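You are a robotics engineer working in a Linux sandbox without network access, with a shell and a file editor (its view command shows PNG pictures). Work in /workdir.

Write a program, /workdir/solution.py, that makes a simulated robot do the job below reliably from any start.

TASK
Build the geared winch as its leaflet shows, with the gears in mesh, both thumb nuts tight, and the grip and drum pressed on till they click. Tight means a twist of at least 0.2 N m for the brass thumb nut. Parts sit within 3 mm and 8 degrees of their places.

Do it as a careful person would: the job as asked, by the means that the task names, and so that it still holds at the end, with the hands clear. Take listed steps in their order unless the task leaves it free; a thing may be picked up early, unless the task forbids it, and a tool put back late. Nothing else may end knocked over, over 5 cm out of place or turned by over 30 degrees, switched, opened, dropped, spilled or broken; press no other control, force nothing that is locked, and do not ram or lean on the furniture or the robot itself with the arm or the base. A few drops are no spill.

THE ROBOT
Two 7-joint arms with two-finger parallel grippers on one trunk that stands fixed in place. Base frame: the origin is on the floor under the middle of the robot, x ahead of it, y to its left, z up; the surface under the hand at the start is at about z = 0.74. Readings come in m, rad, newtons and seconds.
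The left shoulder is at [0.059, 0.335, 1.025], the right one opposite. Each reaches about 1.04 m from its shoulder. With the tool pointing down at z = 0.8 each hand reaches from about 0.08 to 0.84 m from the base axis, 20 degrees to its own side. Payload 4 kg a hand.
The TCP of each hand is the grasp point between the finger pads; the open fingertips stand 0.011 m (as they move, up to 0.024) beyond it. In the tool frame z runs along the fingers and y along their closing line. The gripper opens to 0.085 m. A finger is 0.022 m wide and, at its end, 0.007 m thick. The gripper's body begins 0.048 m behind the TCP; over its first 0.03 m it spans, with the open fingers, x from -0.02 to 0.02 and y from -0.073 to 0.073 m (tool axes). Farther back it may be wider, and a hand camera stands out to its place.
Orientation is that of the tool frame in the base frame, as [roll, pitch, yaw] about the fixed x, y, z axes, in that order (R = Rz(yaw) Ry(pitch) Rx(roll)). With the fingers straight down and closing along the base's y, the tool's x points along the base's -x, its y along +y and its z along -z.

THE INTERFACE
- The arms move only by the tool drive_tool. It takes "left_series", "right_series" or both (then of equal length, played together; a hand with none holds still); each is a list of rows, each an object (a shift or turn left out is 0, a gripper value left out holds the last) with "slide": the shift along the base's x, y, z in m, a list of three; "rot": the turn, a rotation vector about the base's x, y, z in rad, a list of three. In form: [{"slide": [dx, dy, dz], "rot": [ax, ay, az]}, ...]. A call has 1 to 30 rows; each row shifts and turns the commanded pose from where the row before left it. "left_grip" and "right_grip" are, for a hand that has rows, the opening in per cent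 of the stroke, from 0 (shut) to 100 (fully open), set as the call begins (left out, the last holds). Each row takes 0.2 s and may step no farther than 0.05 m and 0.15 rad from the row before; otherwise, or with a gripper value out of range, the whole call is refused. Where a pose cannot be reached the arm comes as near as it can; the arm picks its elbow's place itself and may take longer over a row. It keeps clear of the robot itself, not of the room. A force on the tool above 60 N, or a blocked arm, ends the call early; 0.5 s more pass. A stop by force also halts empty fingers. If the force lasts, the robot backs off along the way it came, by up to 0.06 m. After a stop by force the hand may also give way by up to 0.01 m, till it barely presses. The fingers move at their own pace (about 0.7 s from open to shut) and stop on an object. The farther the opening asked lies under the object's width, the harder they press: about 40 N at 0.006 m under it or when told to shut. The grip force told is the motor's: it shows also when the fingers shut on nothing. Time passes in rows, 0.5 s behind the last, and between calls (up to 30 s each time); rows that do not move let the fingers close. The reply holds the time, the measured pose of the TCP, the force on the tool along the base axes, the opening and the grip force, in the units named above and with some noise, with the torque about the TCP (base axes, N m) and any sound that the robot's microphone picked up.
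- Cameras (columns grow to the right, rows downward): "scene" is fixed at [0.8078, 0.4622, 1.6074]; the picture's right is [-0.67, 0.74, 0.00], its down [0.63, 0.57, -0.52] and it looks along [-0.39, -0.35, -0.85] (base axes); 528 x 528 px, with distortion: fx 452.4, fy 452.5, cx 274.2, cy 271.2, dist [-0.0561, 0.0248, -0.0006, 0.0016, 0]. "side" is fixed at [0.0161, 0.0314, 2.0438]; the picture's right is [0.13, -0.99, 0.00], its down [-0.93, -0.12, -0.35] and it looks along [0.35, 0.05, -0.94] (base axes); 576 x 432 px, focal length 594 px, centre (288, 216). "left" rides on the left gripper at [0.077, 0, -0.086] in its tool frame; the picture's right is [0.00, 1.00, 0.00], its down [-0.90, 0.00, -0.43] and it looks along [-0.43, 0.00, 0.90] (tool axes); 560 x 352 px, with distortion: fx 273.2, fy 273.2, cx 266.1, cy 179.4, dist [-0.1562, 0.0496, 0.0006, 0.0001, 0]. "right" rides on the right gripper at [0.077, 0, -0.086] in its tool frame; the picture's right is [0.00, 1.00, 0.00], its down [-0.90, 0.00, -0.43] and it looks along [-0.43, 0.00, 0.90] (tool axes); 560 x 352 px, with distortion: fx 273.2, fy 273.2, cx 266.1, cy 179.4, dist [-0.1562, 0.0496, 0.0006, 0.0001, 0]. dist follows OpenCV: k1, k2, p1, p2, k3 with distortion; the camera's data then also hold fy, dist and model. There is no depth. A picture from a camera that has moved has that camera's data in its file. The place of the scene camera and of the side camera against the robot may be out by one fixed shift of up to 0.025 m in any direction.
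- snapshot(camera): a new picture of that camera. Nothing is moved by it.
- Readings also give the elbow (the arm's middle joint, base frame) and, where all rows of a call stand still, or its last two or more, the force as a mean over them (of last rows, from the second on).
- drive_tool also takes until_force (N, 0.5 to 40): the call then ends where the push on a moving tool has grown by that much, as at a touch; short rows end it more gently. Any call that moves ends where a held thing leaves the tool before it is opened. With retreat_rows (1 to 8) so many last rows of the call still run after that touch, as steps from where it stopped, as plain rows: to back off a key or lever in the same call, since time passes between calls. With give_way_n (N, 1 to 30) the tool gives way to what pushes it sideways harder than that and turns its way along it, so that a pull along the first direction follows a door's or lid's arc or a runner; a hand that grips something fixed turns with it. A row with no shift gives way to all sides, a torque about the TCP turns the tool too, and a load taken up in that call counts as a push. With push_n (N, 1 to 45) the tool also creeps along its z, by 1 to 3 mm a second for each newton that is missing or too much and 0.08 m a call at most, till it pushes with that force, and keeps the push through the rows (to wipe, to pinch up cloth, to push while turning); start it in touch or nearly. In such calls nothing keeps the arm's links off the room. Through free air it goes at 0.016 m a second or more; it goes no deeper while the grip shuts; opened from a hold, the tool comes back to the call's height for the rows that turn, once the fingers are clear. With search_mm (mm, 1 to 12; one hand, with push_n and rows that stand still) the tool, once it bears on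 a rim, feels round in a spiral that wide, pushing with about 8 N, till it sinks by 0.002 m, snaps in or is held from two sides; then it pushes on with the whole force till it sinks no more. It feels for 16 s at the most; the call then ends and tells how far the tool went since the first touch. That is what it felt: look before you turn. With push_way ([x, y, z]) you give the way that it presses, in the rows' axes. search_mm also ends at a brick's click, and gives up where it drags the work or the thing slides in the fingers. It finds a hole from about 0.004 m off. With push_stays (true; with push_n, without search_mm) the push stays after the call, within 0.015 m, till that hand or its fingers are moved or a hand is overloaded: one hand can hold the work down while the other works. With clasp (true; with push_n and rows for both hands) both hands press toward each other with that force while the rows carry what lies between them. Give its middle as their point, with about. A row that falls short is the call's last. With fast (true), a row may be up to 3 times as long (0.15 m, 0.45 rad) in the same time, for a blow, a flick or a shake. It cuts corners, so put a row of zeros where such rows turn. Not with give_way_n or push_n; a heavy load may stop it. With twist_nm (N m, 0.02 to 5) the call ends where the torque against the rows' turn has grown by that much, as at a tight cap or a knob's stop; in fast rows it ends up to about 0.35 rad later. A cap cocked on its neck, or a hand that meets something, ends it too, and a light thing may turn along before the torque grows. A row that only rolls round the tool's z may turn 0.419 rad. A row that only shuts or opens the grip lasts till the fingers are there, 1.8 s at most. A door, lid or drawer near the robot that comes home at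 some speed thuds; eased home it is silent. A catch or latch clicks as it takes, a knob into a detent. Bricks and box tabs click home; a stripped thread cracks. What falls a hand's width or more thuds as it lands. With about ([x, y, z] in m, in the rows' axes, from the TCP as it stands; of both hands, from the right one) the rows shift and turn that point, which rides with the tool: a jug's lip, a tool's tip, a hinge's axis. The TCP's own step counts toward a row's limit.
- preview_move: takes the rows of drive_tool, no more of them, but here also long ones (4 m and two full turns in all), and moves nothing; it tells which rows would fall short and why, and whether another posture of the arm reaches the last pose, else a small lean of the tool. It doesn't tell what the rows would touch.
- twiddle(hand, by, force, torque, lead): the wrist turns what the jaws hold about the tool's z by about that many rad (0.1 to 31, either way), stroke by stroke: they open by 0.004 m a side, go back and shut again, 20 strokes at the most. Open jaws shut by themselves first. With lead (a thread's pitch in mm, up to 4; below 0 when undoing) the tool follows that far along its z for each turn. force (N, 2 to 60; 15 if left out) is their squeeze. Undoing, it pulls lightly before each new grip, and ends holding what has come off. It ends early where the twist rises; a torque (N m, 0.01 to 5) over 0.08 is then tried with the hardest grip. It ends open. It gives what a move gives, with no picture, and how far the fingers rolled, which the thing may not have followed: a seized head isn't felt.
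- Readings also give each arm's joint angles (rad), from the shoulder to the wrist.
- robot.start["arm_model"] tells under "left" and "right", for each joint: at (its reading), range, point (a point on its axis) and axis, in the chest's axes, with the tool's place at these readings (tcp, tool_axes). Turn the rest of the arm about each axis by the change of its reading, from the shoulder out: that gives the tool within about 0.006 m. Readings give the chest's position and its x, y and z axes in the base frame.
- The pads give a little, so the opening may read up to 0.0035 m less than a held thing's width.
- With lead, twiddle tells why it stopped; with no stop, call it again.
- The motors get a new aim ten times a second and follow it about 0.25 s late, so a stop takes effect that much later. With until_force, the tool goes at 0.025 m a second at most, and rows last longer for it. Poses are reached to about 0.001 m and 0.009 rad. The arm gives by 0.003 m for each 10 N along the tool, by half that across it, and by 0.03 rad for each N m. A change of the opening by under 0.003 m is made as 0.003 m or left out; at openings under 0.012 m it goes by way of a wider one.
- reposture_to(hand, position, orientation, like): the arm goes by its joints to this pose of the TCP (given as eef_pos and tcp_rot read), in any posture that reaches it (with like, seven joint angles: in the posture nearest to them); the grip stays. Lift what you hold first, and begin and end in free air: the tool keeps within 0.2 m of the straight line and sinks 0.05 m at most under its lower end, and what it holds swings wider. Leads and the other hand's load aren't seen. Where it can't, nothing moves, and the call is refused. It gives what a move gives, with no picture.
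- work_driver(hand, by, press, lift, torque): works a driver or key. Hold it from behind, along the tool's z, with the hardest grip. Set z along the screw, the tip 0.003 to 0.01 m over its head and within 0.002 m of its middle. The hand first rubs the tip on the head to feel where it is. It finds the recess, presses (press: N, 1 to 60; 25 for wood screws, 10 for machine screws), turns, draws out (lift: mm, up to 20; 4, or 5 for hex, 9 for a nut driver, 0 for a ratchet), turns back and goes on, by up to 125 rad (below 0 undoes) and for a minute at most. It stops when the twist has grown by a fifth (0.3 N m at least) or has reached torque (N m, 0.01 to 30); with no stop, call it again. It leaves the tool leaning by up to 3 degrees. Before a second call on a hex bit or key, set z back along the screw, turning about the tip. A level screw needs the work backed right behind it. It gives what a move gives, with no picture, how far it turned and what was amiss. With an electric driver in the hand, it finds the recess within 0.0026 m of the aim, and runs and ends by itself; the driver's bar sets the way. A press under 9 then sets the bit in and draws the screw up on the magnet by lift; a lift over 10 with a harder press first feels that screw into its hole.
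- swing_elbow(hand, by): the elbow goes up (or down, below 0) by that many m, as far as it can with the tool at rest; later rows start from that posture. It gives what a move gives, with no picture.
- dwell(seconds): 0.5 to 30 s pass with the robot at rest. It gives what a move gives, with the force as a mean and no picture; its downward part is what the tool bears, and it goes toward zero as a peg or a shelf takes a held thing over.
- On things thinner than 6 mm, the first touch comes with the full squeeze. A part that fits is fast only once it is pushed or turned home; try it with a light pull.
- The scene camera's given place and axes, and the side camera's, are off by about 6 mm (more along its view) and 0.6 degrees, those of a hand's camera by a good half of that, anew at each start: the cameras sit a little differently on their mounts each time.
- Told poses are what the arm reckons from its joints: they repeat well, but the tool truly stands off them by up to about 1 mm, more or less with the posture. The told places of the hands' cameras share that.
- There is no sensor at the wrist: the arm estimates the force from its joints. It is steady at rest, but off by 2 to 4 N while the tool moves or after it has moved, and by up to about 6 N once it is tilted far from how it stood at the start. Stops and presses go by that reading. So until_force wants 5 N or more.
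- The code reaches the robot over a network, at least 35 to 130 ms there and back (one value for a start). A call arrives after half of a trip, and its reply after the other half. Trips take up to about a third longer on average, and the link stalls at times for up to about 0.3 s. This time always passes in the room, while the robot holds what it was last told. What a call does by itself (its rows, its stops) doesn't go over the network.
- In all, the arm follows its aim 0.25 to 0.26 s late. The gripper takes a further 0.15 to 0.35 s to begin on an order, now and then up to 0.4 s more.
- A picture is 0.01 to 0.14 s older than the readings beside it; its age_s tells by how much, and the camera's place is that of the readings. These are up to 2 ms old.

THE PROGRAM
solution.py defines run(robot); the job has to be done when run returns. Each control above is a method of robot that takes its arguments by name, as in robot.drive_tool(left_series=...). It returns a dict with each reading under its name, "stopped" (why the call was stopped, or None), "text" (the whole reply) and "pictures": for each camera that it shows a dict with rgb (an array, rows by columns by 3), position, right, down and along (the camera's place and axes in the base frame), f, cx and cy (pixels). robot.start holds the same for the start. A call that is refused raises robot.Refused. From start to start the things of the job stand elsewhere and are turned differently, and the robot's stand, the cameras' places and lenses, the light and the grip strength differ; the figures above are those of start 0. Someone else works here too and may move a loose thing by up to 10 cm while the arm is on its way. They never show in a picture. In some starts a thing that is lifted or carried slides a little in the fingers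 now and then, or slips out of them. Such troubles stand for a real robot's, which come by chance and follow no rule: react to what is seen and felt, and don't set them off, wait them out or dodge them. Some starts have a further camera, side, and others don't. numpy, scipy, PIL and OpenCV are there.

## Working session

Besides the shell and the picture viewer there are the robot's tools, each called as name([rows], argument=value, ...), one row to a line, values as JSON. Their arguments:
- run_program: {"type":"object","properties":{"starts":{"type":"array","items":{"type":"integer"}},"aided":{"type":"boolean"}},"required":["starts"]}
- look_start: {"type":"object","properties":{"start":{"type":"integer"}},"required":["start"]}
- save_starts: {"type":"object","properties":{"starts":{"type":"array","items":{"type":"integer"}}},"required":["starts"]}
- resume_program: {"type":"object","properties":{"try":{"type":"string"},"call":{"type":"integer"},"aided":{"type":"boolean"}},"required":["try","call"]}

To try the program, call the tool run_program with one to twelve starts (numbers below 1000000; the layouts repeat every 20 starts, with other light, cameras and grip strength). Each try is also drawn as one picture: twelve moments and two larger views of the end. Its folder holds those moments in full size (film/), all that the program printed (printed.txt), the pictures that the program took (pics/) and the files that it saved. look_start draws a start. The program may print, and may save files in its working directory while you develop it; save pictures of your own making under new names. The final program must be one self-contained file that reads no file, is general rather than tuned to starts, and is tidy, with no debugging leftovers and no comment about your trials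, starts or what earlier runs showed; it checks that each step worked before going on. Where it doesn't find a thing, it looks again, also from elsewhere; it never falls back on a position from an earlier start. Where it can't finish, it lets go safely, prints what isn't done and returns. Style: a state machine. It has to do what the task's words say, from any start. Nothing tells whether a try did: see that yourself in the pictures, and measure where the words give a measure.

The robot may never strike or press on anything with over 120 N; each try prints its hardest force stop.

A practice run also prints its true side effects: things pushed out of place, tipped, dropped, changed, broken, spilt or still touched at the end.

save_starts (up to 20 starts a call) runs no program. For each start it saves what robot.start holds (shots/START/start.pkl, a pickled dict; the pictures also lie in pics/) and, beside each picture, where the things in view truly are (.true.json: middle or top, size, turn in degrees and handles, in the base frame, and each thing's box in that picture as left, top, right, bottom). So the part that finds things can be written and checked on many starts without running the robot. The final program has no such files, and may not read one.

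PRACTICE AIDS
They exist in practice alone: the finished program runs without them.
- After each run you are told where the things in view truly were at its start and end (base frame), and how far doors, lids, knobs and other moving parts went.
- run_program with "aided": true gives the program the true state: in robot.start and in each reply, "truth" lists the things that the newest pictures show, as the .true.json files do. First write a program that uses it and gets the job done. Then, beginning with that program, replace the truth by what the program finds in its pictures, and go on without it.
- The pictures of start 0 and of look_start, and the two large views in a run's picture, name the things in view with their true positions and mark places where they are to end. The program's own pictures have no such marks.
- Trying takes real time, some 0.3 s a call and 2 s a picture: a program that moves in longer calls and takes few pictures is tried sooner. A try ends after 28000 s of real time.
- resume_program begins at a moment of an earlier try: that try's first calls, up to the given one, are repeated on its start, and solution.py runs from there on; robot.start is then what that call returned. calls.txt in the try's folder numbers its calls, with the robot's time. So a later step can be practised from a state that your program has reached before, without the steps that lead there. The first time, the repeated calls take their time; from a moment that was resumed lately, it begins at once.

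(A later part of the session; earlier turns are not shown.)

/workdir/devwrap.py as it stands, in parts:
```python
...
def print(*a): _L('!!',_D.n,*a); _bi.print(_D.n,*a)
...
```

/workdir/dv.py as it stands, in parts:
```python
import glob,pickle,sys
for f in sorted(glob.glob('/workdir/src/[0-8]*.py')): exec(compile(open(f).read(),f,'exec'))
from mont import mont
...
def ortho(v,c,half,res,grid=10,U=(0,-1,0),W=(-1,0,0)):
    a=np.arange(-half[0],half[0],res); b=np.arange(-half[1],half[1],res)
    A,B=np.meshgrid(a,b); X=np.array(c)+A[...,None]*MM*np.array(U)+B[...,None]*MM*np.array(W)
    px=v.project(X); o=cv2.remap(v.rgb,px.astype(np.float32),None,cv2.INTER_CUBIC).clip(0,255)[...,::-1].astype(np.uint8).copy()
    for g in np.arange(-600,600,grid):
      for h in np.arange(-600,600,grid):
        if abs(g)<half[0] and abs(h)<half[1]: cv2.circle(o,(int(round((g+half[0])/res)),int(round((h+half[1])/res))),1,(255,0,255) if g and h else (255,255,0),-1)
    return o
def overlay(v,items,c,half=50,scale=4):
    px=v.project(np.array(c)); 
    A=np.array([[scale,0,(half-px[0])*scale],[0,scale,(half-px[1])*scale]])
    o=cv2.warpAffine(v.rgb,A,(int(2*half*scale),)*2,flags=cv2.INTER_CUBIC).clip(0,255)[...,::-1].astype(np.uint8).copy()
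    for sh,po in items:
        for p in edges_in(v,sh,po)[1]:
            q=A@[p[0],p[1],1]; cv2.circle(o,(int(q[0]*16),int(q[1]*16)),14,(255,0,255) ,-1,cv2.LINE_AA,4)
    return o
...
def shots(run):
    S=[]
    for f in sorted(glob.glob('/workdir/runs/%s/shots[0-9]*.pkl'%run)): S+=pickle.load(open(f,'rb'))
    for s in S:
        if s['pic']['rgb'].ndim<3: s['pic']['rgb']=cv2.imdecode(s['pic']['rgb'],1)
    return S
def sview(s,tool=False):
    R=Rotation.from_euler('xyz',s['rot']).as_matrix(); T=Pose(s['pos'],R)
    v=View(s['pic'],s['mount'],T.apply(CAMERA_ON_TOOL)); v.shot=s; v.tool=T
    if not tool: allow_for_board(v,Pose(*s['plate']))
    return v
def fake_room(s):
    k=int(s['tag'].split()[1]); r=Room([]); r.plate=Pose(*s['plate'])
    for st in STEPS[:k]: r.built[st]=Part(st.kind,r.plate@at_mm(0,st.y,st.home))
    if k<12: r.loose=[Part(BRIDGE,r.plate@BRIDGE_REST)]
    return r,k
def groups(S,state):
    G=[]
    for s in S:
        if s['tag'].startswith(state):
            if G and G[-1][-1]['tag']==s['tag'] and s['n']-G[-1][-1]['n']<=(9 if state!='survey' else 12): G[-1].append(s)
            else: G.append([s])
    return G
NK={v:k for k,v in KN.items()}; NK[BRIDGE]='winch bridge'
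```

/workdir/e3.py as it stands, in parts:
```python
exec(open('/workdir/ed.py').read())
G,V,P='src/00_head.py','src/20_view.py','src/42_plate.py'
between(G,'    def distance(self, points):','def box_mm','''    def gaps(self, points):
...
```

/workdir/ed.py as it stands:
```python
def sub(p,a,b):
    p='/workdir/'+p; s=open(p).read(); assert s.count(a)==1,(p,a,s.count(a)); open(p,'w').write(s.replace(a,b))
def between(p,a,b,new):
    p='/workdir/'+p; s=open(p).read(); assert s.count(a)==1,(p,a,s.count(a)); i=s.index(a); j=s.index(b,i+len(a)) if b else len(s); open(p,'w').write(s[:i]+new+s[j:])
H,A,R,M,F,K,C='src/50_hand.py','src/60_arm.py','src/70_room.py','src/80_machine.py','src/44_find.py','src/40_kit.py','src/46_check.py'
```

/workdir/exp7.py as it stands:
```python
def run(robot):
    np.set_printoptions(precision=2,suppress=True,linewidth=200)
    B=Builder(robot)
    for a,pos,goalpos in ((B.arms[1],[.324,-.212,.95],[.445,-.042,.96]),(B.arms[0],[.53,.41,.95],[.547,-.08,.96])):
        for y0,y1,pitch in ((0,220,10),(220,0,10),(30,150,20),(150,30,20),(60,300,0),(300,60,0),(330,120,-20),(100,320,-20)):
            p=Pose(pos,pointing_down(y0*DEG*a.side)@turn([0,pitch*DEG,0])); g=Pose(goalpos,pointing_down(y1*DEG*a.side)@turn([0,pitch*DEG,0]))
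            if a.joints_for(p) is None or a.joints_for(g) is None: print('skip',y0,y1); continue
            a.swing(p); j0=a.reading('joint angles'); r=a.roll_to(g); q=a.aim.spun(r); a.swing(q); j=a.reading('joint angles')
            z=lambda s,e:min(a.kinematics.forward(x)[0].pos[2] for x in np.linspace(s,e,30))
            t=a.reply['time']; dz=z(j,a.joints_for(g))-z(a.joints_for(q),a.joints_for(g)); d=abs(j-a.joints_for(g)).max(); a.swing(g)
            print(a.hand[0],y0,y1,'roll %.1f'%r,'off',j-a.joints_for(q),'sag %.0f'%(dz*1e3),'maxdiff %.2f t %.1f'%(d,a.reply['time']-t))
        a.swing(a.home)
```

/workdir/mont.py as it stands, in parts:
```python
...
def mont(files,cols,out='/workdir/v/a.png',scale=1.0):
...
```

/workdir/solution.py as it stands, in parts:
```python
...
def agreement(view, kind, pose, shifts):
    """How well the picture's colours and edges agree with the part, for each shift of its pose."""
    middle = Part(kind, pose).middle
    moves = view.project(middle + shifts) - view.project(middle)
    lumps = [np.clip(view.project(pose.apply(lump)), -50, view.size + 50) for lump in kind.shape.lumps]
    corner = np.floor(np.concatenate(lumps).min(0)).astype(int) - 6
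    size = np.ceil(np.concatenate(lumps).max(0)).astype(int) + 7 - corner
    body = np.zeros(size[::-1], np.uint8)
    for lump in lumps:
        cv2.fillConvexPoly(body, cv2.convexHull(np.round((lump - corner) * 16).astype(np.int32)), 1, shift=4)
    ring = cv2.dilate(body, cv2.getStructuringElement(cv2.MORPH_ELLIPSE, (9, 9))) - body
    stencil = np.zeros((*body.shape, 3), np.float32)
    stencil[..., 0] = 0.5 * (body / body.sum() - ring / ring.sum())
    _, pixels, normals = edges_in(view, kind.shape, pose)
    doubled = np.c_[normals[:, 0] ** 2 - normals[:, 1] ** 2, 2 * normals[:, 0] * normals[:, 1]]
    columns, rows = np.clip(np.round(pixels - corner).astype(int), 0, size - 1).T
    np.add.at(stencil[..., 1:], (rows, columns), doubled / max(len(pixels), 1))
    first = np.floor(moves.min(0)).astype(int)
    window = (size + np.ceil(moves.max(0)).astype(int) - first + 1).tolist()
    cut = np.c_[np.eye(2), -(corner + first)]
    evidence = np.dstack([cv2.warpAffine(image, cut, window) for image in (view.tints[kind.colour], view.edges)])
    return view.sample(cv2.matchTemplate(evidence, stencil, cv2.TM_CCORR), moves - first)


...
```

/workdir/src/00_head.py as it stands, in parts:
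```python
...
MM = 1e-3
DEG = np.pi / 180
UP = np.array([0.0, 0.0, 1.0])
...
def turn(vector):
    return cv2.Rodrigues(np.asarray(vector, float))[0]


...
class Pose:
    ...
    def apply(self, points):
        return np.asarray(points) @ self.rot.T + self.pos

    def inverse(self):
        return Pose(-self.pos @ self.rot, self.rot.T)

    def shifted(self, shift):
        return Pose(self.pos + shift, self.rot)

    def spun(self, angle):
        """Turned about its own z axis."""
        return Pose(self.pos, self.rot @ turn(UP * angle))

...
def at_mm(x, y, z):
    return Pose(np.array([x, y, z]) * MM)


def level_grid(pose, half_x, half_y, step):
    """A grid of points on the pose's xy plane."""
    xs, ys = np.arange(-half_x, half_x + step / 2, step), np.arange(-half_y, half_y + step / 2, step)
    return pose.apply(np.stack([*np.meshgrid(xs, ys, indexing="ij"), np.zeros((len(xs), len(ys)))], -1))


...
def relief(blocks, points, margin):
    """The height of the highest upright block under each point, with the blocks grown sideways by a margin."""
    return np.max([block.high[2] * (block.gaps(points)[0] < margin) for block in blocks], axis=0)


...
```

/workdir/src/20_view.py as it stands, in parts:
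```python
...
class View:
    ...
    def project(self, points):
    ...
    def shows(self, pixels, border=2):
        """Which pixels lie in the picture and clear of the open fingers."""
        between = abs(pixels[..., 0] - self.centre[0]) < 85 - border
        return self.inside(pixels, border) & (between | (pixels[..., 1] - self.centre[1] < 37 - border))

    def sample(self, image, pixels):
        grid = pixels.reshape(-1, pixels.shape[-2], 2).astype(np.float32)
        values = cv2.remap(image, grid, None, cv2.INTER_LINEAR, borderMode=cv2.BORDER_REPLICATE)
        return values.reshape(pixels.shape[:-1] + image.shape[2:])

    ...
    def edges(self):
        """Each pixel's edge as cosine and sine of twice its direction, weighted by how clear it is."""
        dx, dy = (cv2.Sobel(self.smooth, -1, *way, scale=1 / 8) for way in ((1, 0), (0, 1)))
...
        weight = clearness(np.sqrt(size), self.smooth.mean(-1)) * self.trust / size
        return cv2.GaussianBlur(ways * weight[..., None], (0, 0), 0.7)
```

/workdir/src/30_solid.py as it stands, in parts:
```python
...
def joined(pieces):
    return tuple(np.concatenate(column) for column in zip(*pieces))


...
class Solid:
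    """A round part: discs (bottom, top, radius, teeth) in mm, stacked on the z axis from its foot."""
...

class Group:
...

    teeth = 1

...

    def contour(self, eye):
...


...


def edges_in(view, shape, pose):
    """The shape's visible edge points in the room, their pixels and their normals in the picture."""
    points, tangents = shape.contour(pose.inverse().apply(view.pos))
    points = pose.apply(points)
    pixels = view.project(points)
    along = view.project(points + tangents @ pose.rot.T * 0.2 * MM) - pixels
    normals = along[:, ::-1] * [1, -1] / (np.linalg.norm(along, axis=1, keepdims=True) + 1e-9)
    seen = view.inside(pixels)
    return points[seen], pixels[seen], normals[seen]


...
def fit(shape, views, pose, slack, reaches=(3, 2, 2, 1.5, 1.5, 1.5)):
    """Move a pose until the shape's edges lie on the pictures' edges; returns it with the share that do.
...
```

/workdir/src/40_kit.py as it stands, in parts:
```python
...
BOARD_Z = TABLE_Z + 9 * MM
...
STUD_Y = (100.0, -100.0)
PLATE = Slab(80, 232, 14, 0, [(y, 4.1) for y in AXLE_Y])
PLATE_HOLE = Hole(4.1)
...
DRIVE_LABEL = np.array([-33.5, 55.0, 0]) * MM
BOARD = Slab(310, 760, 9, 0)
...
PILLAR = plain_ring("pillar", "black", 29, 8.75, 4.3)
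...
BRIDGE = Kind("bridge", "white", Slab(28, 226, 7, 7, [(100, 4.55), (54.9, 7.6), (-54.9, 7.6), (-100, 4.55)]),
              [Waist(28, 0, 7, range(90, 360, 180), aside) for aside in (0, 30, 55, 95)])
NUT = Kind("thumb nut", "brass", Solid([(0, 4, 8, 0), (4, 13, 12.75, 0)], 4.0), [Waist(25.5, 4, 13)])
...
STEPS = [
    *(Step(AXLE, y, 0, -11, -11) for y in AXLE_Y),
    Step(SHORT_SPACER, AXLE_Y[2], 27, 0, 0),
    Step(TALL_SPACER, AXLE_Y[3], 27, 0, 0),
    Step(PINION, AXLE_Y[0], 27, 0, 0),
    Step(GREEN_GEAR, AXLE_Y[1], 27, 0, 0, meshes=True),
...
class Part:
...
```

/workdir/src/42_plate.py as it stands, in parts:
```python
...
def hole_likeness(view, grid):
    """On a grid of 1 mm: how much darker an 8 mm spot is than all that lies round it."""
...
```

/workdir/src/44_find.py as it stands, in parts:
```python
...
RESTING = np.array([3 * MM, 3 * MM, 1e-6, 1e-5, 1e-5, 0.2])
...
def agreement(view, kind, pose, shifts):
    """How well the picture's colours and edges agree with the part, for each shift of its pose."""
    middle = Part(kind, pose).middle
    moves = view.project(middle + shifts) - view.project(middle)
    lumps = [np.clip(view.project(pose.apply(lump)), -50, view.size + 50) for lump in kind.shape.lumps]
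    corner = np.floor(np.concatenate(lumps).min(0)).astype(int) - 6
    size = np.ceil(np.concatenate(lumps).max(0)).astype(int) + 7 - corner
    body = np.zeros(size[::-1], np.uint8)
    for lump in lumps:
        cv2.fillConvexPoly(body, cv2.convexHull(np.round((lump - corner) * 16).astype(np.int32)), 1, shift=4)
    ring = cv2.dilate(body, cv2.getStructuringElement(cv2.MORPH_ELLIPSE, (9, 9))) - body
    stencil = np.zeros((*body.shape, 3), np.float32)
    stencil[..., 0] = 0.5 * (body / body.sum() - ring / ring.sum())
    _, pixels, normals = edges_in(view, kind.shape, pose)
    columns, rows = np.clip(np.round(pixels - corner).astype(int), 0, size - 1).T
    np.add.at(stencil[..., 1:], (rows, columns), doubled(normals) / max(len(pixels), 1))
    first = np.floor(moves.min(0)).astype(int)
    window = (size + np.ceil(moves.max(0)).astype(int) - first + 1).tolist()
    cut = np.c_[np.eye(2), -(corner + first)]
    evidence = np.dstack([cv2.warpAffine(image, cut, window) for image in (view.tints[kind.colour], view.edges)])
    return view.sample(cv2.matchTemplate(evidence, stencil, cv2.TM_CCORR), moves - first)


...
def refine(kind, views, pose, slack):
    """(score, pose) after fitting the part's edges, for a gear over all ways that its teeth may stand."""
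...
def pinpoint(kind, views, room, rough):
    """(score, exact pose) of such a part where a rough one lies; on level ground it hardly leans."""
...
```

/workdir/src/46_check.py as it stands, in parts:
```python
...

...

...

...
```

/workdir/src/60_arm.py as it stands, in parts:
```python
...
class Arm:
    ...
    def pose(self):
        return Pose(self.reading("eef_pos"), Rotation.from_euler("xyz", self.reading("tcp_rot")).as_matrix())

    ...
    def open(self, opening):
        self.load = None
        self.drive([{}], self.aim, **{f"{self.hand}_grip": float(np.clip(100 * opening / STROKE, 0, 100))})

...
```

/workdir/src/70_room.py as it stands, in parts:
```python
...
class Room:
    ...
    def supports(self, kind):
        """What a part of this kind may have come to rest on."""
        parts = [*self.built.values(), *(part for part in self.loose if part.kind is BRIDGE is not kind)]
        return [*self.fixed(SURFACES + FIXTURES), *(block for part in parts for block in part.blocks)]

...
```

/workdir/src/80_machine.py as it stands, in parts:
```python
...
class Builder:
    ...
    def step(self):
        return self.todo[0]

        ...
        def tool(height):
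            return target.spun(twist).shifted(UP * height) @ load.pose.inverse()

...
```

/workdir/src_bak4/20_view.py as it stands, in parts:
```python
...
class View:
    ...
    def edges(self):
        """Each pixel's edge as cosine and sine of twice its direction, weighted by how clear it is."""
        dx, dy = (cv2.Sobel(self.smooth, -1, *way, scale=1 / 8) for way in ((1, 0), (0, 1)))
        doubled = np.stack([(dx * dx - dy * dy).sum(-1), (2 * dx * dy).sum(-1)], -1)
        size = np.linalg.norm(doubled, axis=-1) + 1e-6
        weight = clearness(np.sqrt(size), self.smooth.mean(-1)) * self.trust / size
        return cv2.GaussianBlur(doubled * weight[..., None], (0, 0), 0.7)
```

```bash
cd /workdir && cat > e1.py <<'EOF'
from ed import *
sub('src/30_solid.py','def edges_in(view, shape, pose):','''class Group:
    """Shapes that are fixed to one another, as (shape, pose) pairs."""

    teeth = 1

    def __init__(self, members):
        self.members = members

    def contour(self, eye):
        pieces = [(pose, *shape.contour(pose.inverse().apply(eye))) for shape, pose in self.members]
        return joined((pose.apply(points), tangents @ pose.rot.T) for pose, points, tangents in pieces)


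def doubled(normals):
    """Cosine and sine of twice each normal's direction, as in a view's edges."""
    return np.c_[normals[:, 0] ** 2 - normals[:, 1] ** 2, 2 * normals[:, 0] * normals[:, 1]]


def edges_in(view, shape, pose):''')
sub(F,'''    doubled = np.c_[normals[:, 0] ** 2 - normals[:, 1] ** 2, 2 * normals[:, 0] * normals[:, 1]]
''','')
sub(F,'(rows, columns), doubled / max','(rows, columns), doubled(normals) / max')
sub('src/20_view.py','''        doubled = np.stack([(dx * dx - dy * dy).sum(-1), (2 * dx * dy).sum(-1)], -1)
        size = np.linalg.norm(doubled, axis=-1) + 1e-6''','''        ways = np.stack([(dx * dx - dy * dy).sum(-1), (2 * dx * dy).sum(-1)], -1)
        size = np.linalg.norm(ways, axis=-1) + 1e-6''')
sub('src/20_view.py','cv2.GaussianBlur(doubled * weight','cv2.GaussianBlur(ways * weight')
sub(K,'DRIVE_LABEL = ','STUD = Solid([(0, 47, 4, 0)])\nDRIVE_LABEL = ')
open('/workdir/'+C,'a').write('''

def shifted_plate(views, plate, done):
    """Where the plate is, if it has clearly been shifted with its loose board; else None."""
    shape = Group([(PLATE, Pose()), *((STUD, at_mm(0, y, 0)) for y in STUD_Y),
                   *((step.kind.shape, at_mm(0, step.y, step.home)) for step in done if step.kind in (PILLAR, BRIDGE, NUT))])
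    spread = level_grid(Pose(), 28 * MM, 28 * MM, 1.4 * MM).reshape(-1, 3)

    def votes(view, pose):
        points, _, normals = edges_in(view, shape, pose)
        pixels = view.project(points + spread[:, None])
        return ((view.sample(view.edges, pixels) * doubled(normals)).sum(-1) * view.shows(pixels)).mean(1)

    turned = [plate.spun(angle * DEG) for angle in range(-8, 9)]
    scores = np.array([sum(votes(view, pose) for view in views) for pose in turned])
    way, shift = np.unravel_index(scores.argmax(), scores.shape)
    found, match = fit(shape, views, turned[way].shifted(spread[shift]), RESTING)
    moved = np.linalg.norm(found.apply(PLATE.lumps[0]) - plate.apply(PLATE.lumps[0]), axis=1).max()
    return found if moved > 2.5 * MM and match > max(fit(shape, views, plate, RESTING / 30)[1] + 0.06, 0.15) else None
''')
EOF
PYTHONPATH=. python e1.py && cat > t_follow.py <<'EOF'
from dv import *
rng=np.random.default_rng(0); E=[]
for run in sorted(r.split('/')[-1] for a in sys.argv[1:] for r in glob.glob('runs/'+a)):
  S=shots(run)
  for g in groups(S,'inspect'):
    s=g[0]; V=[sview(q) for q in g]; P=Pose(*s['aplate']); k=int(s['tag'].split()[1])
    T=[t['centre'] for q in g for t in q['truth'] or [] if 'axle' in t['name'] and abs(t['centre'][0]-P.pos[0])<.03 and abs(t['centre'][2]-.771)<.002]
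    off=np.mean([min((np.array(c)[:2]-h[:2] for h in P.apply(PLATE.holes)),key=np.linalg.norm) for c in T],0) if T else np.zeros(2)
    f=lambda p:p and '%5.1f %5.1f %5.2f'%(*((p.pos-P.pos)[:2]*1e3),(p.heading-P.heading)/DEG)
    a=shifted_plate(V,P,STEPS[:k])
    d=rng.uniform(3,16); an=rng.uniform(0,6.3); G=Pose(P.pos+np.r_[np.cos(an),np.sin(an),0]*d*MM,P.rot).spun(rng.uniform(-2,2)*DEG)
    b=shifted_plate(V,G,STEPS[:k]); e=b and np.linalg.norm((b.pos-P.pos)[:2])*1e3
    if a or not b or e>1.5 or np.linalg.norm(off)>2*MM: print(run[-2:],s['tag'][8:18].ljust(10),len(V),'true %5.1f %5.1f'%tuple(off*1e3),'|',f(a),'| d %.0f'%d,f(b),flush=True)
    else: E.append(e)
print(len(E),np.percentile(E,[50,90,100]))
EOF
(python t_follow.py '017_start7[2-7]' > /tmp/f0 2>&1 &  python t_follow.py '017_start7[89]' '017_start8*' > /tmp/f1 2>&1; wait); cat /tmp/f0 /tmp/f1
```

```text
Still running in the background as job /tmp/bash_jobs.1000/28ddc13c818b (pid 24198).
```

```bash
cat /tmp/f0 /tmp/f1; cd /workdir; grep -n "!!\|FORCED" runs/017_start78/log.txt | tail -14 | cut -c1-120; grep -n "!!\|FORCED" runs/017_start73/log.txt | tail -20 | cut -c1-120
```

```text
75 12 bridge  2 true   1.1   0.3 | None | d 15 None
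75 14 thumb n 2 true -13.5 -167.3 | None | d 8 None
87 [0.416 0.787 1.276]
81 14 thumb n 2 true  -8.2  -3.7 |  -9.2  -3.7 -1.19 | d 12  -9.2  -3.7 -1.19
81 14 thumb n 2 true   3.2  -5.1 |   3.0  -4.9 -2.32 | d 9   3.0  -4.9 -2.34
81 14 thumb n 2 true  -6.5  -2.6 |  -6.9  -2.4 -3.47 | d 4  -6.9  -2.4 -3.47
161:!! 612 CARRY: the thumb nut has left the fingers
220:FORCED DROP 0.9663497293891496 [564.5  -1.  854.7]
221:!! 816 CARRY: the drum has left the fingers
234:!! 861 PICK: the drum has left the fingers
245:!! 884 LOWER: the drum does not go down
257:!! 912 LOWER: the drum does not go down
269:!! 939 LOWER: the drum does not go down
281:!! 967 LOWER: the drum does not go down
293:!! 995 LOWER: the drum does not go down
305:!! 1023 LOWER: the drum does not go down
318:!! 1051 LOWER: the drum does not go down
330:!! 1079 LOWER: the drum does not go down
342:!! 1107 LOWER: the drum does not go down
346:!! 1117 Not done: drum
45:FORCED DROP 0.8809833188891115 [576.6 -24.9 844.4]
46:!! 218 CARRY: the short spacer has left the fingers
49:!! 229 INSPECT: the short spacer is not on its seat
61:!! 277 LOCATE: the short spacer is not where it was
76:!! 332 PICK: the fingers did not get the short spacer
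91:!! 388 PICK: the fingers did not get the short spacer
103:!! 436 LOCATE: the short spacer is not where it was
118:!! 491 PICK: the fingers did not get the short spacer
133:!! 547 PICK: the fingers did not get the short spacer
148:!! 602 PICK: the fingers did not get the short spacer
168:!! 651 PICK: there is no way to take the short spacer
183:!! 707 PICK: the fingers did not get the short spacer
203:!! 752 PICK: there is no way to take the short spacer
218:!! 805 PICK: the fingers did not get the short spacer
231:!! 853 LOCATE: the short spacer is not where it was
253:!! 899 PICK: there is no way to take the short spacer
265:!! 945 LOCATE: the short spacer is not where it was
280:!! 1000 PICK: the fingers did not get the short spacer
282:!! 1003 Not done: short spacer, tall spacer, red pinion, green double gear, blue double gear, yellow output gear, pi
```

```bash
cd /workdir && cat > t_b.py <<'EOF'
from dv import *
ims=[]
for run in sorted(r.split('/')[-1] for a in sys.argv[1:] for r in glob.glob('runs/'+a)):
  S=shots(run); log=open('runs/%s/log.txt'%run).read().split('\n')
  for g in groups(S,'locate'):
    s=g[0]; room,k=fake_room(s)
    if k<15: continue
    kind=STEPS[k].kind; V=[sview(q) for q in g]
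    c=np.mean([v.tool.apply(UP*0.09) for v in V],0); 
    sc,pose=pinpoint(kind,V,room,Part(kind,Pose([*c[:2],BOARD_Z])))
    ends=pose.apply([UP*0,UP*kind.shape.height]); top=ends[ends[:,2].argmax()]
    grid=level_grid(Pose(top),12*MM,12*MM,MM)
    print(run[-2:],s['n'],kind.name,len(V),'%.2f tilt %.0f'%(sc,pose.tilt/DEG),np.array([hole_likeness(v,grid)[9:16,9:16].max() for v in V]),flush=True)
    ims+=[overlay(v,[],top,25,3) for v in V[:2]]
mont(ims[-48:],12)
EOF
cat mont.py; python t_b.py 017_start78 017_start72 017_start74 017_start79 017_start80; cat /tmp/f1
```

```text
import sys,cv2,numpy as np
def mont(files,cols,out='/workdir/v/a.png',scale=1.0):
    ims=[cv2.imread(f) if isinstance(f,str) else f for f in files]
    ims=[i for i in ims if i is not None]
    ims=[cv2.resize(i,None,fx=scale,fy=scale,interpolation=cv2.INTER_CUBIC if scale>1 else cv2.INTER_AREA) for i in ims]
    h=max(i.shape[0] for i in ims);w=max(i.shape[1] for i in ims)
    rows=(len(ims)+cols-1)//cols
    M=np.zeros((rows*h,cols*w,3),np.uint8)
    for k,i in enumerate(ims): M[k//cols*h:k//cols*h+i.shape[0],k%cols*w:k%cols*w+i.shape[1]]=i
    cv2.imwrite(out,M)
if __name__=='__main__':
    mont(sys.argv[4:],int(sys.argv[2]),sys.argv[1],float(sys.argv[3]))
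72 842 red grip 2 0.98 tilt 0 [-0.038 -0.033]
72 890 drum 2 0.95 tilt 0 [-0.021 -0.028]
74 878 red grip 2 0.80 tilt 0 [-0.011 -0.03 ]
74 932 drum 2 1.09 tilt 0 [-0.02  -0.017]
78 756 red grip 2 0.83 tilt 0 [-0.033 -0.008]
78 805 drum 2 0.84 tilt 0 [-0.003 -0.015]
78 851 drum 2 0.73 tilt 0 [0.582 0.52 ]
78 867 drum 2 0.81 tilt 0 [0.555 0.579]
78 896 drum 2 0.87 tilt 0 [0.53  0.588]
78 922 drum 2 0.79 tilt 0 [0.468 0.417]
78 950 drum 2 0.74 tilt 0 [0.382 0.435]
78 978 drum 2 0.88 tilt 0 [0.537 0.577]
78 1006 drum 2 0.80 tilt 0 [0.39  0.425]
78 1034 drum 2 0.79 tilt 0 [0.389 0.432]
78 1062 drum 2 0.90 tilt 0 [0.538 0.582]
78 1090 drum 2 0.73 tilt 0 [0.39  0.427]
79 795 red grip 2 0.76 tilt 0 [-0.049 -0.063]
79 840 drum 2 0.77 tilt 0 [-0.002 -0.015]
80 750 red grip 2 0.99 tilt 0 [-0.007 -0.016]
80 798 red grip 2 0.97 tilt 0 [-0.004 -0.014]
80 848 drum 2 1.03 tilt 0 [-0.009 -0.012]
81 14 thumb n 2 true  -8.2  -3.7 |  -9.2  -3.7 -1.19 | d 12  -9.2  -3.7 -1.19
81 14 thumb n 2 true   3.2  -5.1 |   3.0  -4.9 -2.32 | d 9   3.0  -4.9 -2.34
81 14 thumb n 2 true  -6.5  -2.6 |  -6.9  -2.4 -3.47 | d 4  -6.9  -2.4 -3.47
```

View /workdir/v/a.png

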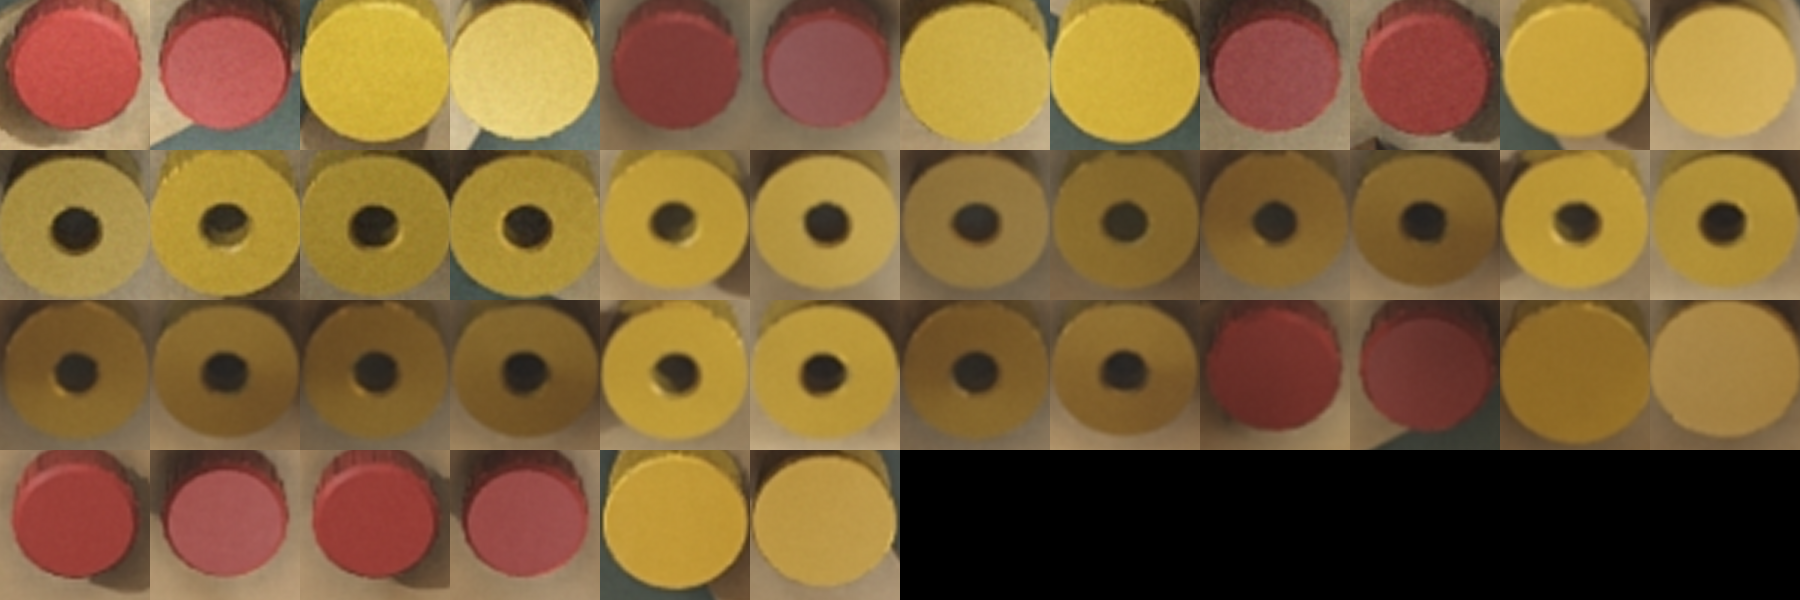

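```bash
cd /workdir && grep -h "pinpoint" runs/01[0-7]*/log.txt | grep -E "tilt (1[0-9][0-9])" | grep -v "spacer\|pillar\|axle" | cut -c1-150 | head -40; echo; grep -h "pinpoint" runs/01[0-7]*/log.txt | grep -E "err .* tilt ([3-9][0-9]|1[0-9][0-9])" | grep -v "spacer\|pillar\|axle" | cut -c1-150 | sort -k3,5 | awk 'NR%2==0' | head -50; cat /tmp/f1
```

```text
    pinpoint 2.4s blue double gear 0.87 [ 497.4 -101.5  771.5] tilt 180 hd 176.4 err [-0.6  0.5 -8.5] tilt 0
    pinpoint 4.8s blue double gear 0.91 [ 497.3 -101.6  771.5] tilt 180 hd -56.3 err [-0.7  0.4 -8.5] tilt 0
    pinpoint 0.1s bridge 0.93 [484.8  75.2 763.9] tilt 2 hd -14.0 err [ 0.8  0.2 -4.1] tilt 179
    pinpoint 0.1s bridge 0.96 [482.8  75.3 763.4] tilt 7 hd -13.5 err [-1.2  0.3 -4.6] tilt 179
    pinpoint 0.2s bridge 0.86 [483.5  75.2 763.1] tilt 3 hd -13.7 err [-0.5  0.2 -4.9] tilt 179
    pinpoint 0.1s bridge 0.86 [481.9  75.8 763.2] tilt 8 hd -14.4 err [-2.1  0.8 -4.8] tilt 179
    pinpoint 0.2s bridge 0.85 [482.2  75.7 764.1] tilt 5 hd -13.7 err [-1.8  0.7 -3.9] tilt 179
    pinpoint 0.1s bridge 0.62 [483.1  75.5 761.5] tilt 0 hd -13.3 err [-0.9  0.5 -6.5] tilt 179
    pinpoint 0.1s bridge 0.93 [482.7  75.4 765.1] tilt 3 hd -13.9 err [-1.3  0.4 -2.9] tilt 179
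    pinpoint 0.2s bridge 0.95 [482.8  75.4 765.3] tilt 3 hd -14.0 err [-1.2  0.4 -2.7] tilt 179
    pinpoint 0.1s bridge 0.96 [482.6  75.7 764.3] tilt 6 hd -14.1 err [-1.4  0.7 -3.7] tilt 179
    pinpoint 0.2s bridge 0.85 [482.3  75.8 764.2] tilt 4 hd -13.7 err [-1.7  0.8 -3.8] tilt 179
    pinpoint 0.1s bridge 0.87 [482.1  75.6 764.5] tilt 4 hd -13.7 err [-1.9  0.6 -3.5] tilt 179
    pinpoint 0.2s bridge 0.84 [482.2  75.8 764.2] tilt 4 hd -13.7 err [-1.8  0.8 -3.8] tilt 179
    pinpoint 0.1s bridge 0.94 [482.6  75.6 764.5] tilt 6 hd -14.1 err [-1.4  0.6 -3.5] tilt 179
    pinpoint 0.2s bridge 0.91 [482.7  75.7 764.8] tilt 4 hd -13.9 err [-1.3  0.7 -3.2] tilt 179
    pinpoint 0.1s bridge 0.86 [482.4  75.8 764.2] tilt 5 hd -13.7 err [-1.6  0.8 -3.8] tilt 179
    pinpoint 0.2s bridge 0.90 [482.6  75.6 764.6] tilt 4 hd -13.9 err [-1.4  0.6 -3.4] tilt 179
    pinpoint 0.1s bridge 0.93 [482.3  75.7 764.2] tilt 6 hd -14.2 err [-1.7  0.7 -3.8] tilt 179
    pinpoint 0.2s bridge 0.98 [482.8  75.4 765.3] tilt 3 hd -14.1 err [-1.2  0.4 -2.7] tilt 179
    pinpoint 1.2s thumb nut 0.96 [664.4 -16.  751.2] tilt 154 hd -3.5 err [-0.6  1.   0.2] tilt 154
    pinpoint 2.2s thumb nut 0.97 [664.4 -16.  751.2] tilt 155 hd -0.9 err [-0.6  1.   0.2] tilt 154
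    pinpoint 1.2s thumb nut 0.28 [363.  160.1 755.5] tilt 0 hd 0.0 err [-186.   220.1    0.5] tilt 180
    pinpoint 2.2s thumb nut 0.27 [361.5 160.2 755.5] tilt 0 hd 0.0 err [-187.5  220.2    0.5] tilt 180
    pinpoint 1.1s thumb nut 0.59 [357.9  88.4 761.5] tilt 73 hd 0.6 err [-191.1  148.4    6.5] tilt 180
    pinpoint 2.1s thumb nut 0.31 [359.1  89.2 755.5] tilt 0 hd 0.0 err [-189.9  149.2    0.5] tilt 180
    pinpoint 1.0s thumb nut 0.60 [412.2  67.8 755.5] tilt 0 hd 0.0 err [-136.8  127.8    0.5] tilt 180
    pinpoint 1.0s thumb nut 0.78 [626.6 -84.8 755.5] tilt 0 hd -0.0 err [-0.4  1.2  0.5] tilt 180
    pinpoint 1.1s thumb nut 0.27 [425.3 132.1 755.5] tilt 0 hd 0.0 err [-201.7  218.1    0.5] tilt 180
    pinpoint 2.2s thumb nut 0.21 [425.  146.1 755.5] tilt 0 hd 0.0 err [-202.   232.1    0.5] tilt 180
    pinpoint 1.0s thumb nut 0.79 [626.2 -84.6 755.5] tilt 0 hd 0.0 err [-0.8  1.4  0.5] tilt 180
    pinpoint 1.2s thumb nut 0.41 [477.   41.  755.5] tilt 0 hd -0.0 err [-150.   127.     0.5] tilt 180
    pinpoint 2.3s thumb nut 0.43 [476.4  40.6 755.5] tilt 0 hd -0.0 err [-150.6  126.6    0.5] tilt 180
    pinpoint 1.0s thumb nut 0.81 [420.6  60.7 760.2] tilt 95 hd -1.7 err [-206.4  146.7    5.2] tilt 180
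    pinpoint 1.8s thumb nut 0.28 [427.   64.6 761.6] tilt 90 hd -0.6 err [-200.   150.6    6.6] tilt 180
    pinpoint 1.0s thumb nut 0.47 [386.1 621.9 753.6] tilt 83 hd 0.3 err [-240.9  707.9   -1.4] tilt 180
    pinpoint 1.8s thumb nut 0.22 [401.1 635.4 752.6] tilt 90 hd 1.0 err [-225.9  721.4   -2.4] tilt 180
    pinpoint 1.2s thumb nut 0.21 [638.9 148.8 761.6] tilt 90 hd -1.0 err [ 11.9 234.8   6.6] tilt 180
    pinpoint 1.4s drum 0.31 [640.1 138.7 767.6] tilt 104 hd -1.1 
    pinpoint 1.4s thumb nut 0.43 [549.  142.2 760.2] tilt 69 hd -5.3 err [-78.  228.2   5.2] tilt 180

    pinpoint 0.2s bridge 0.84 [482.2  75.8 764.2] tilt 4 hd -13.7 err [-1.8  0.8 -3.8] tilt 179
    pinpoint 0.2s bridge 0.85 [482.3  75.8 764.2] tilt 4 hd -13.7 err [-1.7  0.8 -3.8] tilt 179
    pinpoint 0.1s bridge 0.86 [482.4  75.8 764.2] tilt 5 hd -13.7 err [-1.6  0.8 -3.8] tilt 179
    pinpoint 0.1s bridge 0.87 [482.1  75.6 764.5] tilt 4 hd -13.7 err [-1.9  0.6 -3.5] tilt 179
    pinpoint 0.2s bridge 0.91 [482.7  75.7 764.8] tilt 4 hd -13.9 err [-1.3  0.7 -3.2] tilt 179
    pinpoint 0.1s bridge 0.93 [482.7  75.4 765.1] tilt 3 hd -13.9 err [-1.3  0.4 -2.9] tilt 179
    pinpoint 0.1s bridge 0.94 [482.6  75.6 764.5] tilt 6 hd -14.1 err [-1.4  0.6 -3.5] tilt 179
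    pinpoint 0.1s bridge 0.96 [482.6  75.7 764.3] tilt 6 hd -14.1 err [-1.4  0.7 -3.7] tilt 179
    pinpoint 0.2s bridge 0.98 [482.8  75.4 765.3] tilt 3 hd -14.1 err [-1.2  0.4 -2.7] tilt 179
    pinpoint 0.1s bridge 1.40 [563.6 -51.9 752.5] tilt 0 hd -0.7 err [-0.4  0.1  0.5] tilt 180
    pinpoint 0.3s bridge 1.43 [383.7  14.4 756.5] tilt 15 hd -0.1 err [0.7 0.4 0.5] tilt 165
    pinpoint 0.3s bridge 1.45 [383.7  13.7 756. ] tilt 14 hd -0.1 err [ 0.7 -0.3  0. ] tilt 165
    pinpoint 0.1s bridge 1.49 [383.6  13.7 755.9] tilt 14 hd -0.1 err [ 0.6 -0.3 -0.1] tilt 165
    pinpoint 0.2s bridge 1.49 [383.7  13.7 756.2] tilt 15 hd -0.1 err [ 0.7 -0.3  0.2] tilt 165
    pinpoint 0.3s bridge 1.49 [384.   14.6 756.4] tilt 15 hd -0.1 err [1.  0.6 0.4] tilt 165
    pinpoint 0.3s bridge 1.50 [383.6  13.9 756. ] tilt 15 hd -0.2 err [ 0.6 -0.1  0. ] tilt 165
    pinpoint 0.2s bridge 1.50 [383.7  13.7 756. ] tilt 15 hd -0.1 err [ 0.7 -0.3  0. ] tilt 165
    pinpoint 0.2s bridge 1.50 [383.8  14.4 756.5] tilt 16 hd -0.1 err [0.8 0.4 0.5] tilt 165
    pinpoint 0.3s bridge 1.50 [383.8  13.7 756.1] tilt 15 hd -0.2 err [ 0.8 -0.3  0.1] tilt 165
    pinpoint 0.1s bridge 1.51 [383.6  13.8 755.9] tilt 14 hd -0.2 err [ 0.6 -0.2 -0.1] tilt 165
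    pinpoint 0.2s bridge 1.51 [383.7  13.6 755.9] tilt 15 hd -0.1 err [ 0.7 -0.4 -0.1] tilt 165
    pinpoint 0.3s bridge 1.51 [383.7  13.7 756.1] tilt 15 hd -0.2 err [ 0.7 -0.3  0.1] tilt 165
    pinpoint 0.2s bridge 1.52 [383.7  13.7 756.1] tilt 14 hd -0.2 err [ 0.7 -0.3  0.1] tilt 165
    pinpoint 0.2s bridge 1.52 [383.9  14.5 756.4] tilt 16 hd -0.1 err [0.9 0.5 0.4] tilt 165
    pinpoint 2.9s thumb nut 0.13 [539.6 149.2 761.6] tilt 90 hd -2.3 err [-87.4 235.2   6.6] tilt 180
    pinpoint 2.2s thumb nut 0.21 [425.  146.1 755.5] tilt 0 hd 0.0 err [-202.   232.1    0.5] tilt 180
    pinpoint 1.1s thumb nut 0.27 [425.3 132.1 755.5] tilt 0 hd 0.0 err [-201.7  218.1    0.5] tilt 180
    pinpoint 1.2s thumb nut 0.28 [363.  160.1 755.5] tilt 0 hd 0.0 err [-186.   220.1    0.5] tilt 180
    pinpoint 2.1s thumb nut 0.31 [359.1  89.2 755.5] tilt 0 hd 0.0 err [-189.9  149.2    0.5] tilt 180
    pinpoint 1.4s thumb nut 0.43 [549.  142.2 760.2] tilt 69 hd -5.3 err [-78.  228.2   5.2] tilt 180
    pinpoint 1.0s thumb nut 0.47 [386.1 621.9 753.6] tilt 83 hd 0.3 err [-240.9  707.9   -1.4] tilt 180
    pinpoint 1.0s thumb nut 0.60 [412.2  67.8 755.5] tilt 0 hd 0.0 err [-136.8  127.8    0.5] tilt 180
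    pinpoint 1.0s thumb nut 0.79 [626.2 -84.6 755.5] tilt 0 hd 0.0 err [-0.8  1.4  0.5] tilt 180
    pinpoint 1.0s thumb nut 0.81 [420.6  60.7 760.2] tilt 95 hd -1.7 err [-206.4  146.7    5.2] tilt 180
    pinpoint 1.0s thumb nut 0.91 [397.1 307.5 752.6] tilt 90 hd 0.9 err [0.1 0.5 0.6] tilt 90
    pinpoint 1.1s thumb nut 0.96 [530.8 403.6 750.1] tilt 42 hd -5.4 err [-0.2  0.6  0.1] tilt 44
    pinpoint 2.2s thumb nut 0.97 [664.4 -16.  751.2] tilt 155 hd -0.9 err [-0.6  1.   0.2] tilt 154
    pinpoint 1.9s thumb nut 1.01 [475.6  23.5 761.6] tilt 90 hd 7.1 err [ 0.6 -0.5  0.6] tilt 90
    pinpoint 1.7s yellow output gear 0.92 [469.2  44.9 763.3] tilt 131 hd 19.6 err [0.2 0.9 0.3] tilt 131
81 14 thumb n 2 true  -8.2  -3.7 |  -9.2  -3.7 -1.19 | d 12  -9.2  -3.7 -1.19
81 14 thumb n 2 true   3.2  -5.1 |   3.0  -4.9 -2.32 | d 9   3.0  -4.9 -2.34
81 14 thumb n 2 true  -6.5  -2.6 |  -6.9  -2.4 -3.47 | d 4  -6.9  -2.4 -3.47
```

```bash
cd /workdir && grep -l "thumb nut 0.78 \[626.6" runs/*/log.txt; grep -n "bridge 1.40 \[563.6" runs/*/log.txt | cut -c1-80; grep -n "bridge 1.43 \[383.7" runs/*/log.txt | cut -c1-80; f=$(grep -l "thumb nut 0.78 \[626.6" runs/*/log.txt); grep -n -B3 -A14 "thumb nut 0.78 \[626.6" $f | cut -c1-170; cat /tmp/f1
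```

```text
runs/017_start75/log.txt
runs/017_start79/log.txt:159:    pinpoint 0.1s bridge 1.40 [563.6 -51.9 752.5] t
runs/017_start76/log.txt:238:    pinpoint 0.3s bridge 1.43 [383.7  14.4 756.5] t
237-    find_leaflet 0.3s [748.8 -34.2 740. ] 3
238-    likeliest 0.0s 3 of 3; 0.73 [625. -86. 756.] err [-1.7 -0.2  0.5] tilt 180; 0.51 [ 307. -148.  750.] err [-230.6  -40.8  -55.4] tilt 0; 0.37 [429. 130. 761.] err 
239-953 LOCATE 14 thumb nut t2158 real4549
240:    pinpoint 1.0s thumb nut 0.78 [626.6 -84.8 755.5] tilt 0 hd -0.0 err [-0.4  1.2  0.5] tilt 180
241-    pinpoint 1.3s drum 0.32 [626.2 -85.5 760. ] tilt 0 hd -0.0 
242-    identify 2.3s thumb nut 2 views 0.78 
243-    plan 0.0s right lean 0 tip [0.  0.  2.5] open 38 cost 0.25 tooltilt 0
244-   964 drive r t2190 [626.8 -84.3 795. ] F [ 0.8  3.3 -0.8] w37.4 until=8 stopped in row 12 (right hand): FELT
245-!! 966 PICK: the fingers did not get the thumb nut
246-966 RECOVER 14 thumb nut t2193 real4607
247-967 SURVEY 14 thumb nut t2194 real4608
248-    find_leaflet 0.4s None
249-    likeliest 0.0s 3 of 3; 0.50 [ 307. -131.  753.] err [-302.6   -3.4  -52.4] tilt 0; 0.44 [428. 138. 761.] err [-198.7  224.5    6.3] tilt 180; 0.42 [376. 609. 750.
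250-999 LOCATE 14 thumb nut t2252 real4664
251-    pinpoint 1.1s thumb nut 0.27 [425.3 132.1 755.5] tilt 0 hd 0.0 err [-201.7  218.1    0.5] tilt 180
252-    pinpoint 1.2s drum 0.15 [428.9 130.2 760. ] tilt 0 hd 0.0 
253-    identify 2.3s thumb nut 2 views 0.27 
254-    pinpoint 2.2s thumb nut 0.21 [425.  146.1 755.5] tilt 0 hd 0.0 err [-202.   232.1    0.5] tilt 180
81 14 thumb n 2 true  -8.2  -3.7 |  -9.2  -3.7 -1.19 | d 12  -9.2  -3.7 -1.19
81 14 thumb n 2 true   3.2  -5.1 |   3.0  -4.9 -2.32 | d 9   3.0  -4.9 -2.34
81 14 thumb n 2 true  -6.5  -2.6 |  -6.9  -2.4 -3.47 | d 4  -6.9  -2.4 -3.47
95 [0.438 0.904 1.403]
```

```bash
cd /workdir && cat > t_b.py <<'EOF'
from dv import *
ims=[]
S=shots('017_start79')
for g in groups(S,'locate 12')+groups(S,'inspect 12'):
    for q in g[:2]:
        v=sview(q); t=[t for t in q['truth'] if 'winch bridge' in t['name']][0]; print(q['n'],t['tilt'])
        ims.append(ortho(v,np.array(t['centre'])+UP*3.5*MM,(125,30),0.3,1000))
mont(ims,2)
EOF
python t_b.py
```

```text
614 0
618 0
660 180
664 180
681 180
685 180
```

View /workdir/v/a.png

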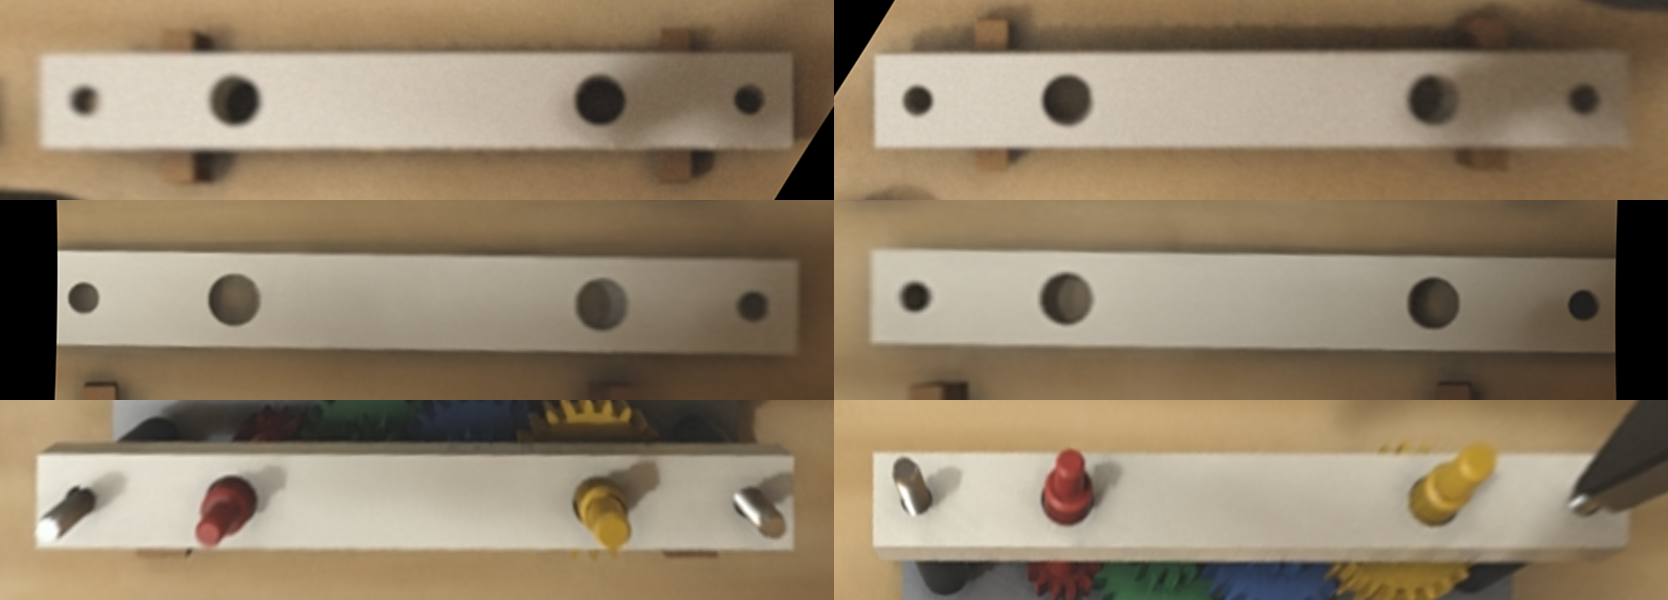

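```bash
cd /workdir && cat > t_b.py <<'EOF'
from dv import *
for run in sorted(r.split('/')[-1] for a in sys.argv[1:] for r in glob.glob('runs/'+a)):
  S=shots(run)
  for g in groups(S,'locate'):
    s=g[0]; room,k=fake_room(s)
    if k not in (7,8,13,14): continue
    kind=STEPS[k].kind; V=[sview(q) for q in g]
    c=np.mean([v.tool.apply(UP*0.09) for v in V],0)
    T=[t for q in g for t in q['truth'] or [] if t['name']==NK[kind] and np.linalg.norm((t['centre']-c)[:2])<.012 and t['tilt'] in (0,1,179,180)]
    if not T: continue
    t=T[0]; out=[]
    for rot in (np.eye(3),turn([np.pi,0,0])):
        z=relief(room.supports(kind),np.array([t['centre']]),0)[0]; m=np.array([*t['centre'][:2],z+kind.shape.height/2])
        pose=Pose(m-rot[:,2]*kind.shape.height/2,rot); sc,pose=refine(kind,V,pose,RESTING)
        out+=[sc,sum(len(edges_in(v,kind.shape,pose)[0]) for v in V)]
    print(run[-2:],kind.name[:6],len(V),'tilt',t['tilt'],'up %.2f %d down %.2f %d'%tuple(out),'diff %.2f'%(out[0]-out[2]),flush=True)
EOF
(python t_b.py '017_start7[2-7]' '015*' > /tmp/f0 2>&1 &  python t_b.py '017_start7[89]' '017_start8*' '014*' > /tmp/f1 2>&1; wait); cat /tmp/f0 /tmp/f1 | grep thumb | sort -k13 -n | awk 'NR<8||NR%6==0';  cat /tmp/f0 /tmp/f1 | grep -v thumb | sort -k13 -n | awk 'NR<8||NR%6==0'
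```

```text
75 thumb  2 tilt 180 up 0.80 170 down 0.80 264 diff -0.00
75 thumb  2 tilt 180 up 0.78 170 down 0.77 264 diff 0.01
81 thumb  4 tilt 0 up 0.38 340 down 0.32 527 diff 0.06
81 thumb  4 tilt 0 up 0.46 340 down 0.34 527 diff 0.12
81 thumb  2 tilt 0 up 0.57 170 down 0.29 264 diff 0.28
79 thumb  2 tilt 0 up 0.86 171 down 0.55 265 diff 0.31
78 thumb  2 tilt 0 up 0.86 170 down 0.52 264 diff 0.34
81 thumb  2 tilt 0 up 0.95 171 down 0.54 265 diff 0.41
72 thumb  2 tilt 0 up 1.01 170 down 0.54 264 diff 0.46
80 thumb  2 tilt 0 up 1.06 170 down 0.53 264 diff 0.53
74 blue d 2 tilt 0 up 1.08 408 down 0.48 288 diff 0.60
76 blue d 2 tilt 0 up 1.13 408 down 0.53 288 diff 0.60
77 blue d 2 tilt 0 up 1.06 408 down 0.52 288 diff 0.54
77 blue d 2 tilt 0 up 1.09 408 down 0.51 288 diff 0.58
78 blue d 2 tilt 0 up 1.06 408 down 0.46 288 diff 0.60
79 blue d 2 tilt 0 up 1.05 408 down 0.48 288 diff 0.58
80 blue d 2 tilt 0 up 1.12 408 down 0.53 288 diff 0.59
78 green  2 tilt 0 up 0.91 408 down 0.44 288 diff 0.47
79 green  2 tilt 0 up 1.10 408 down 0.49 288 diff 0.61
```

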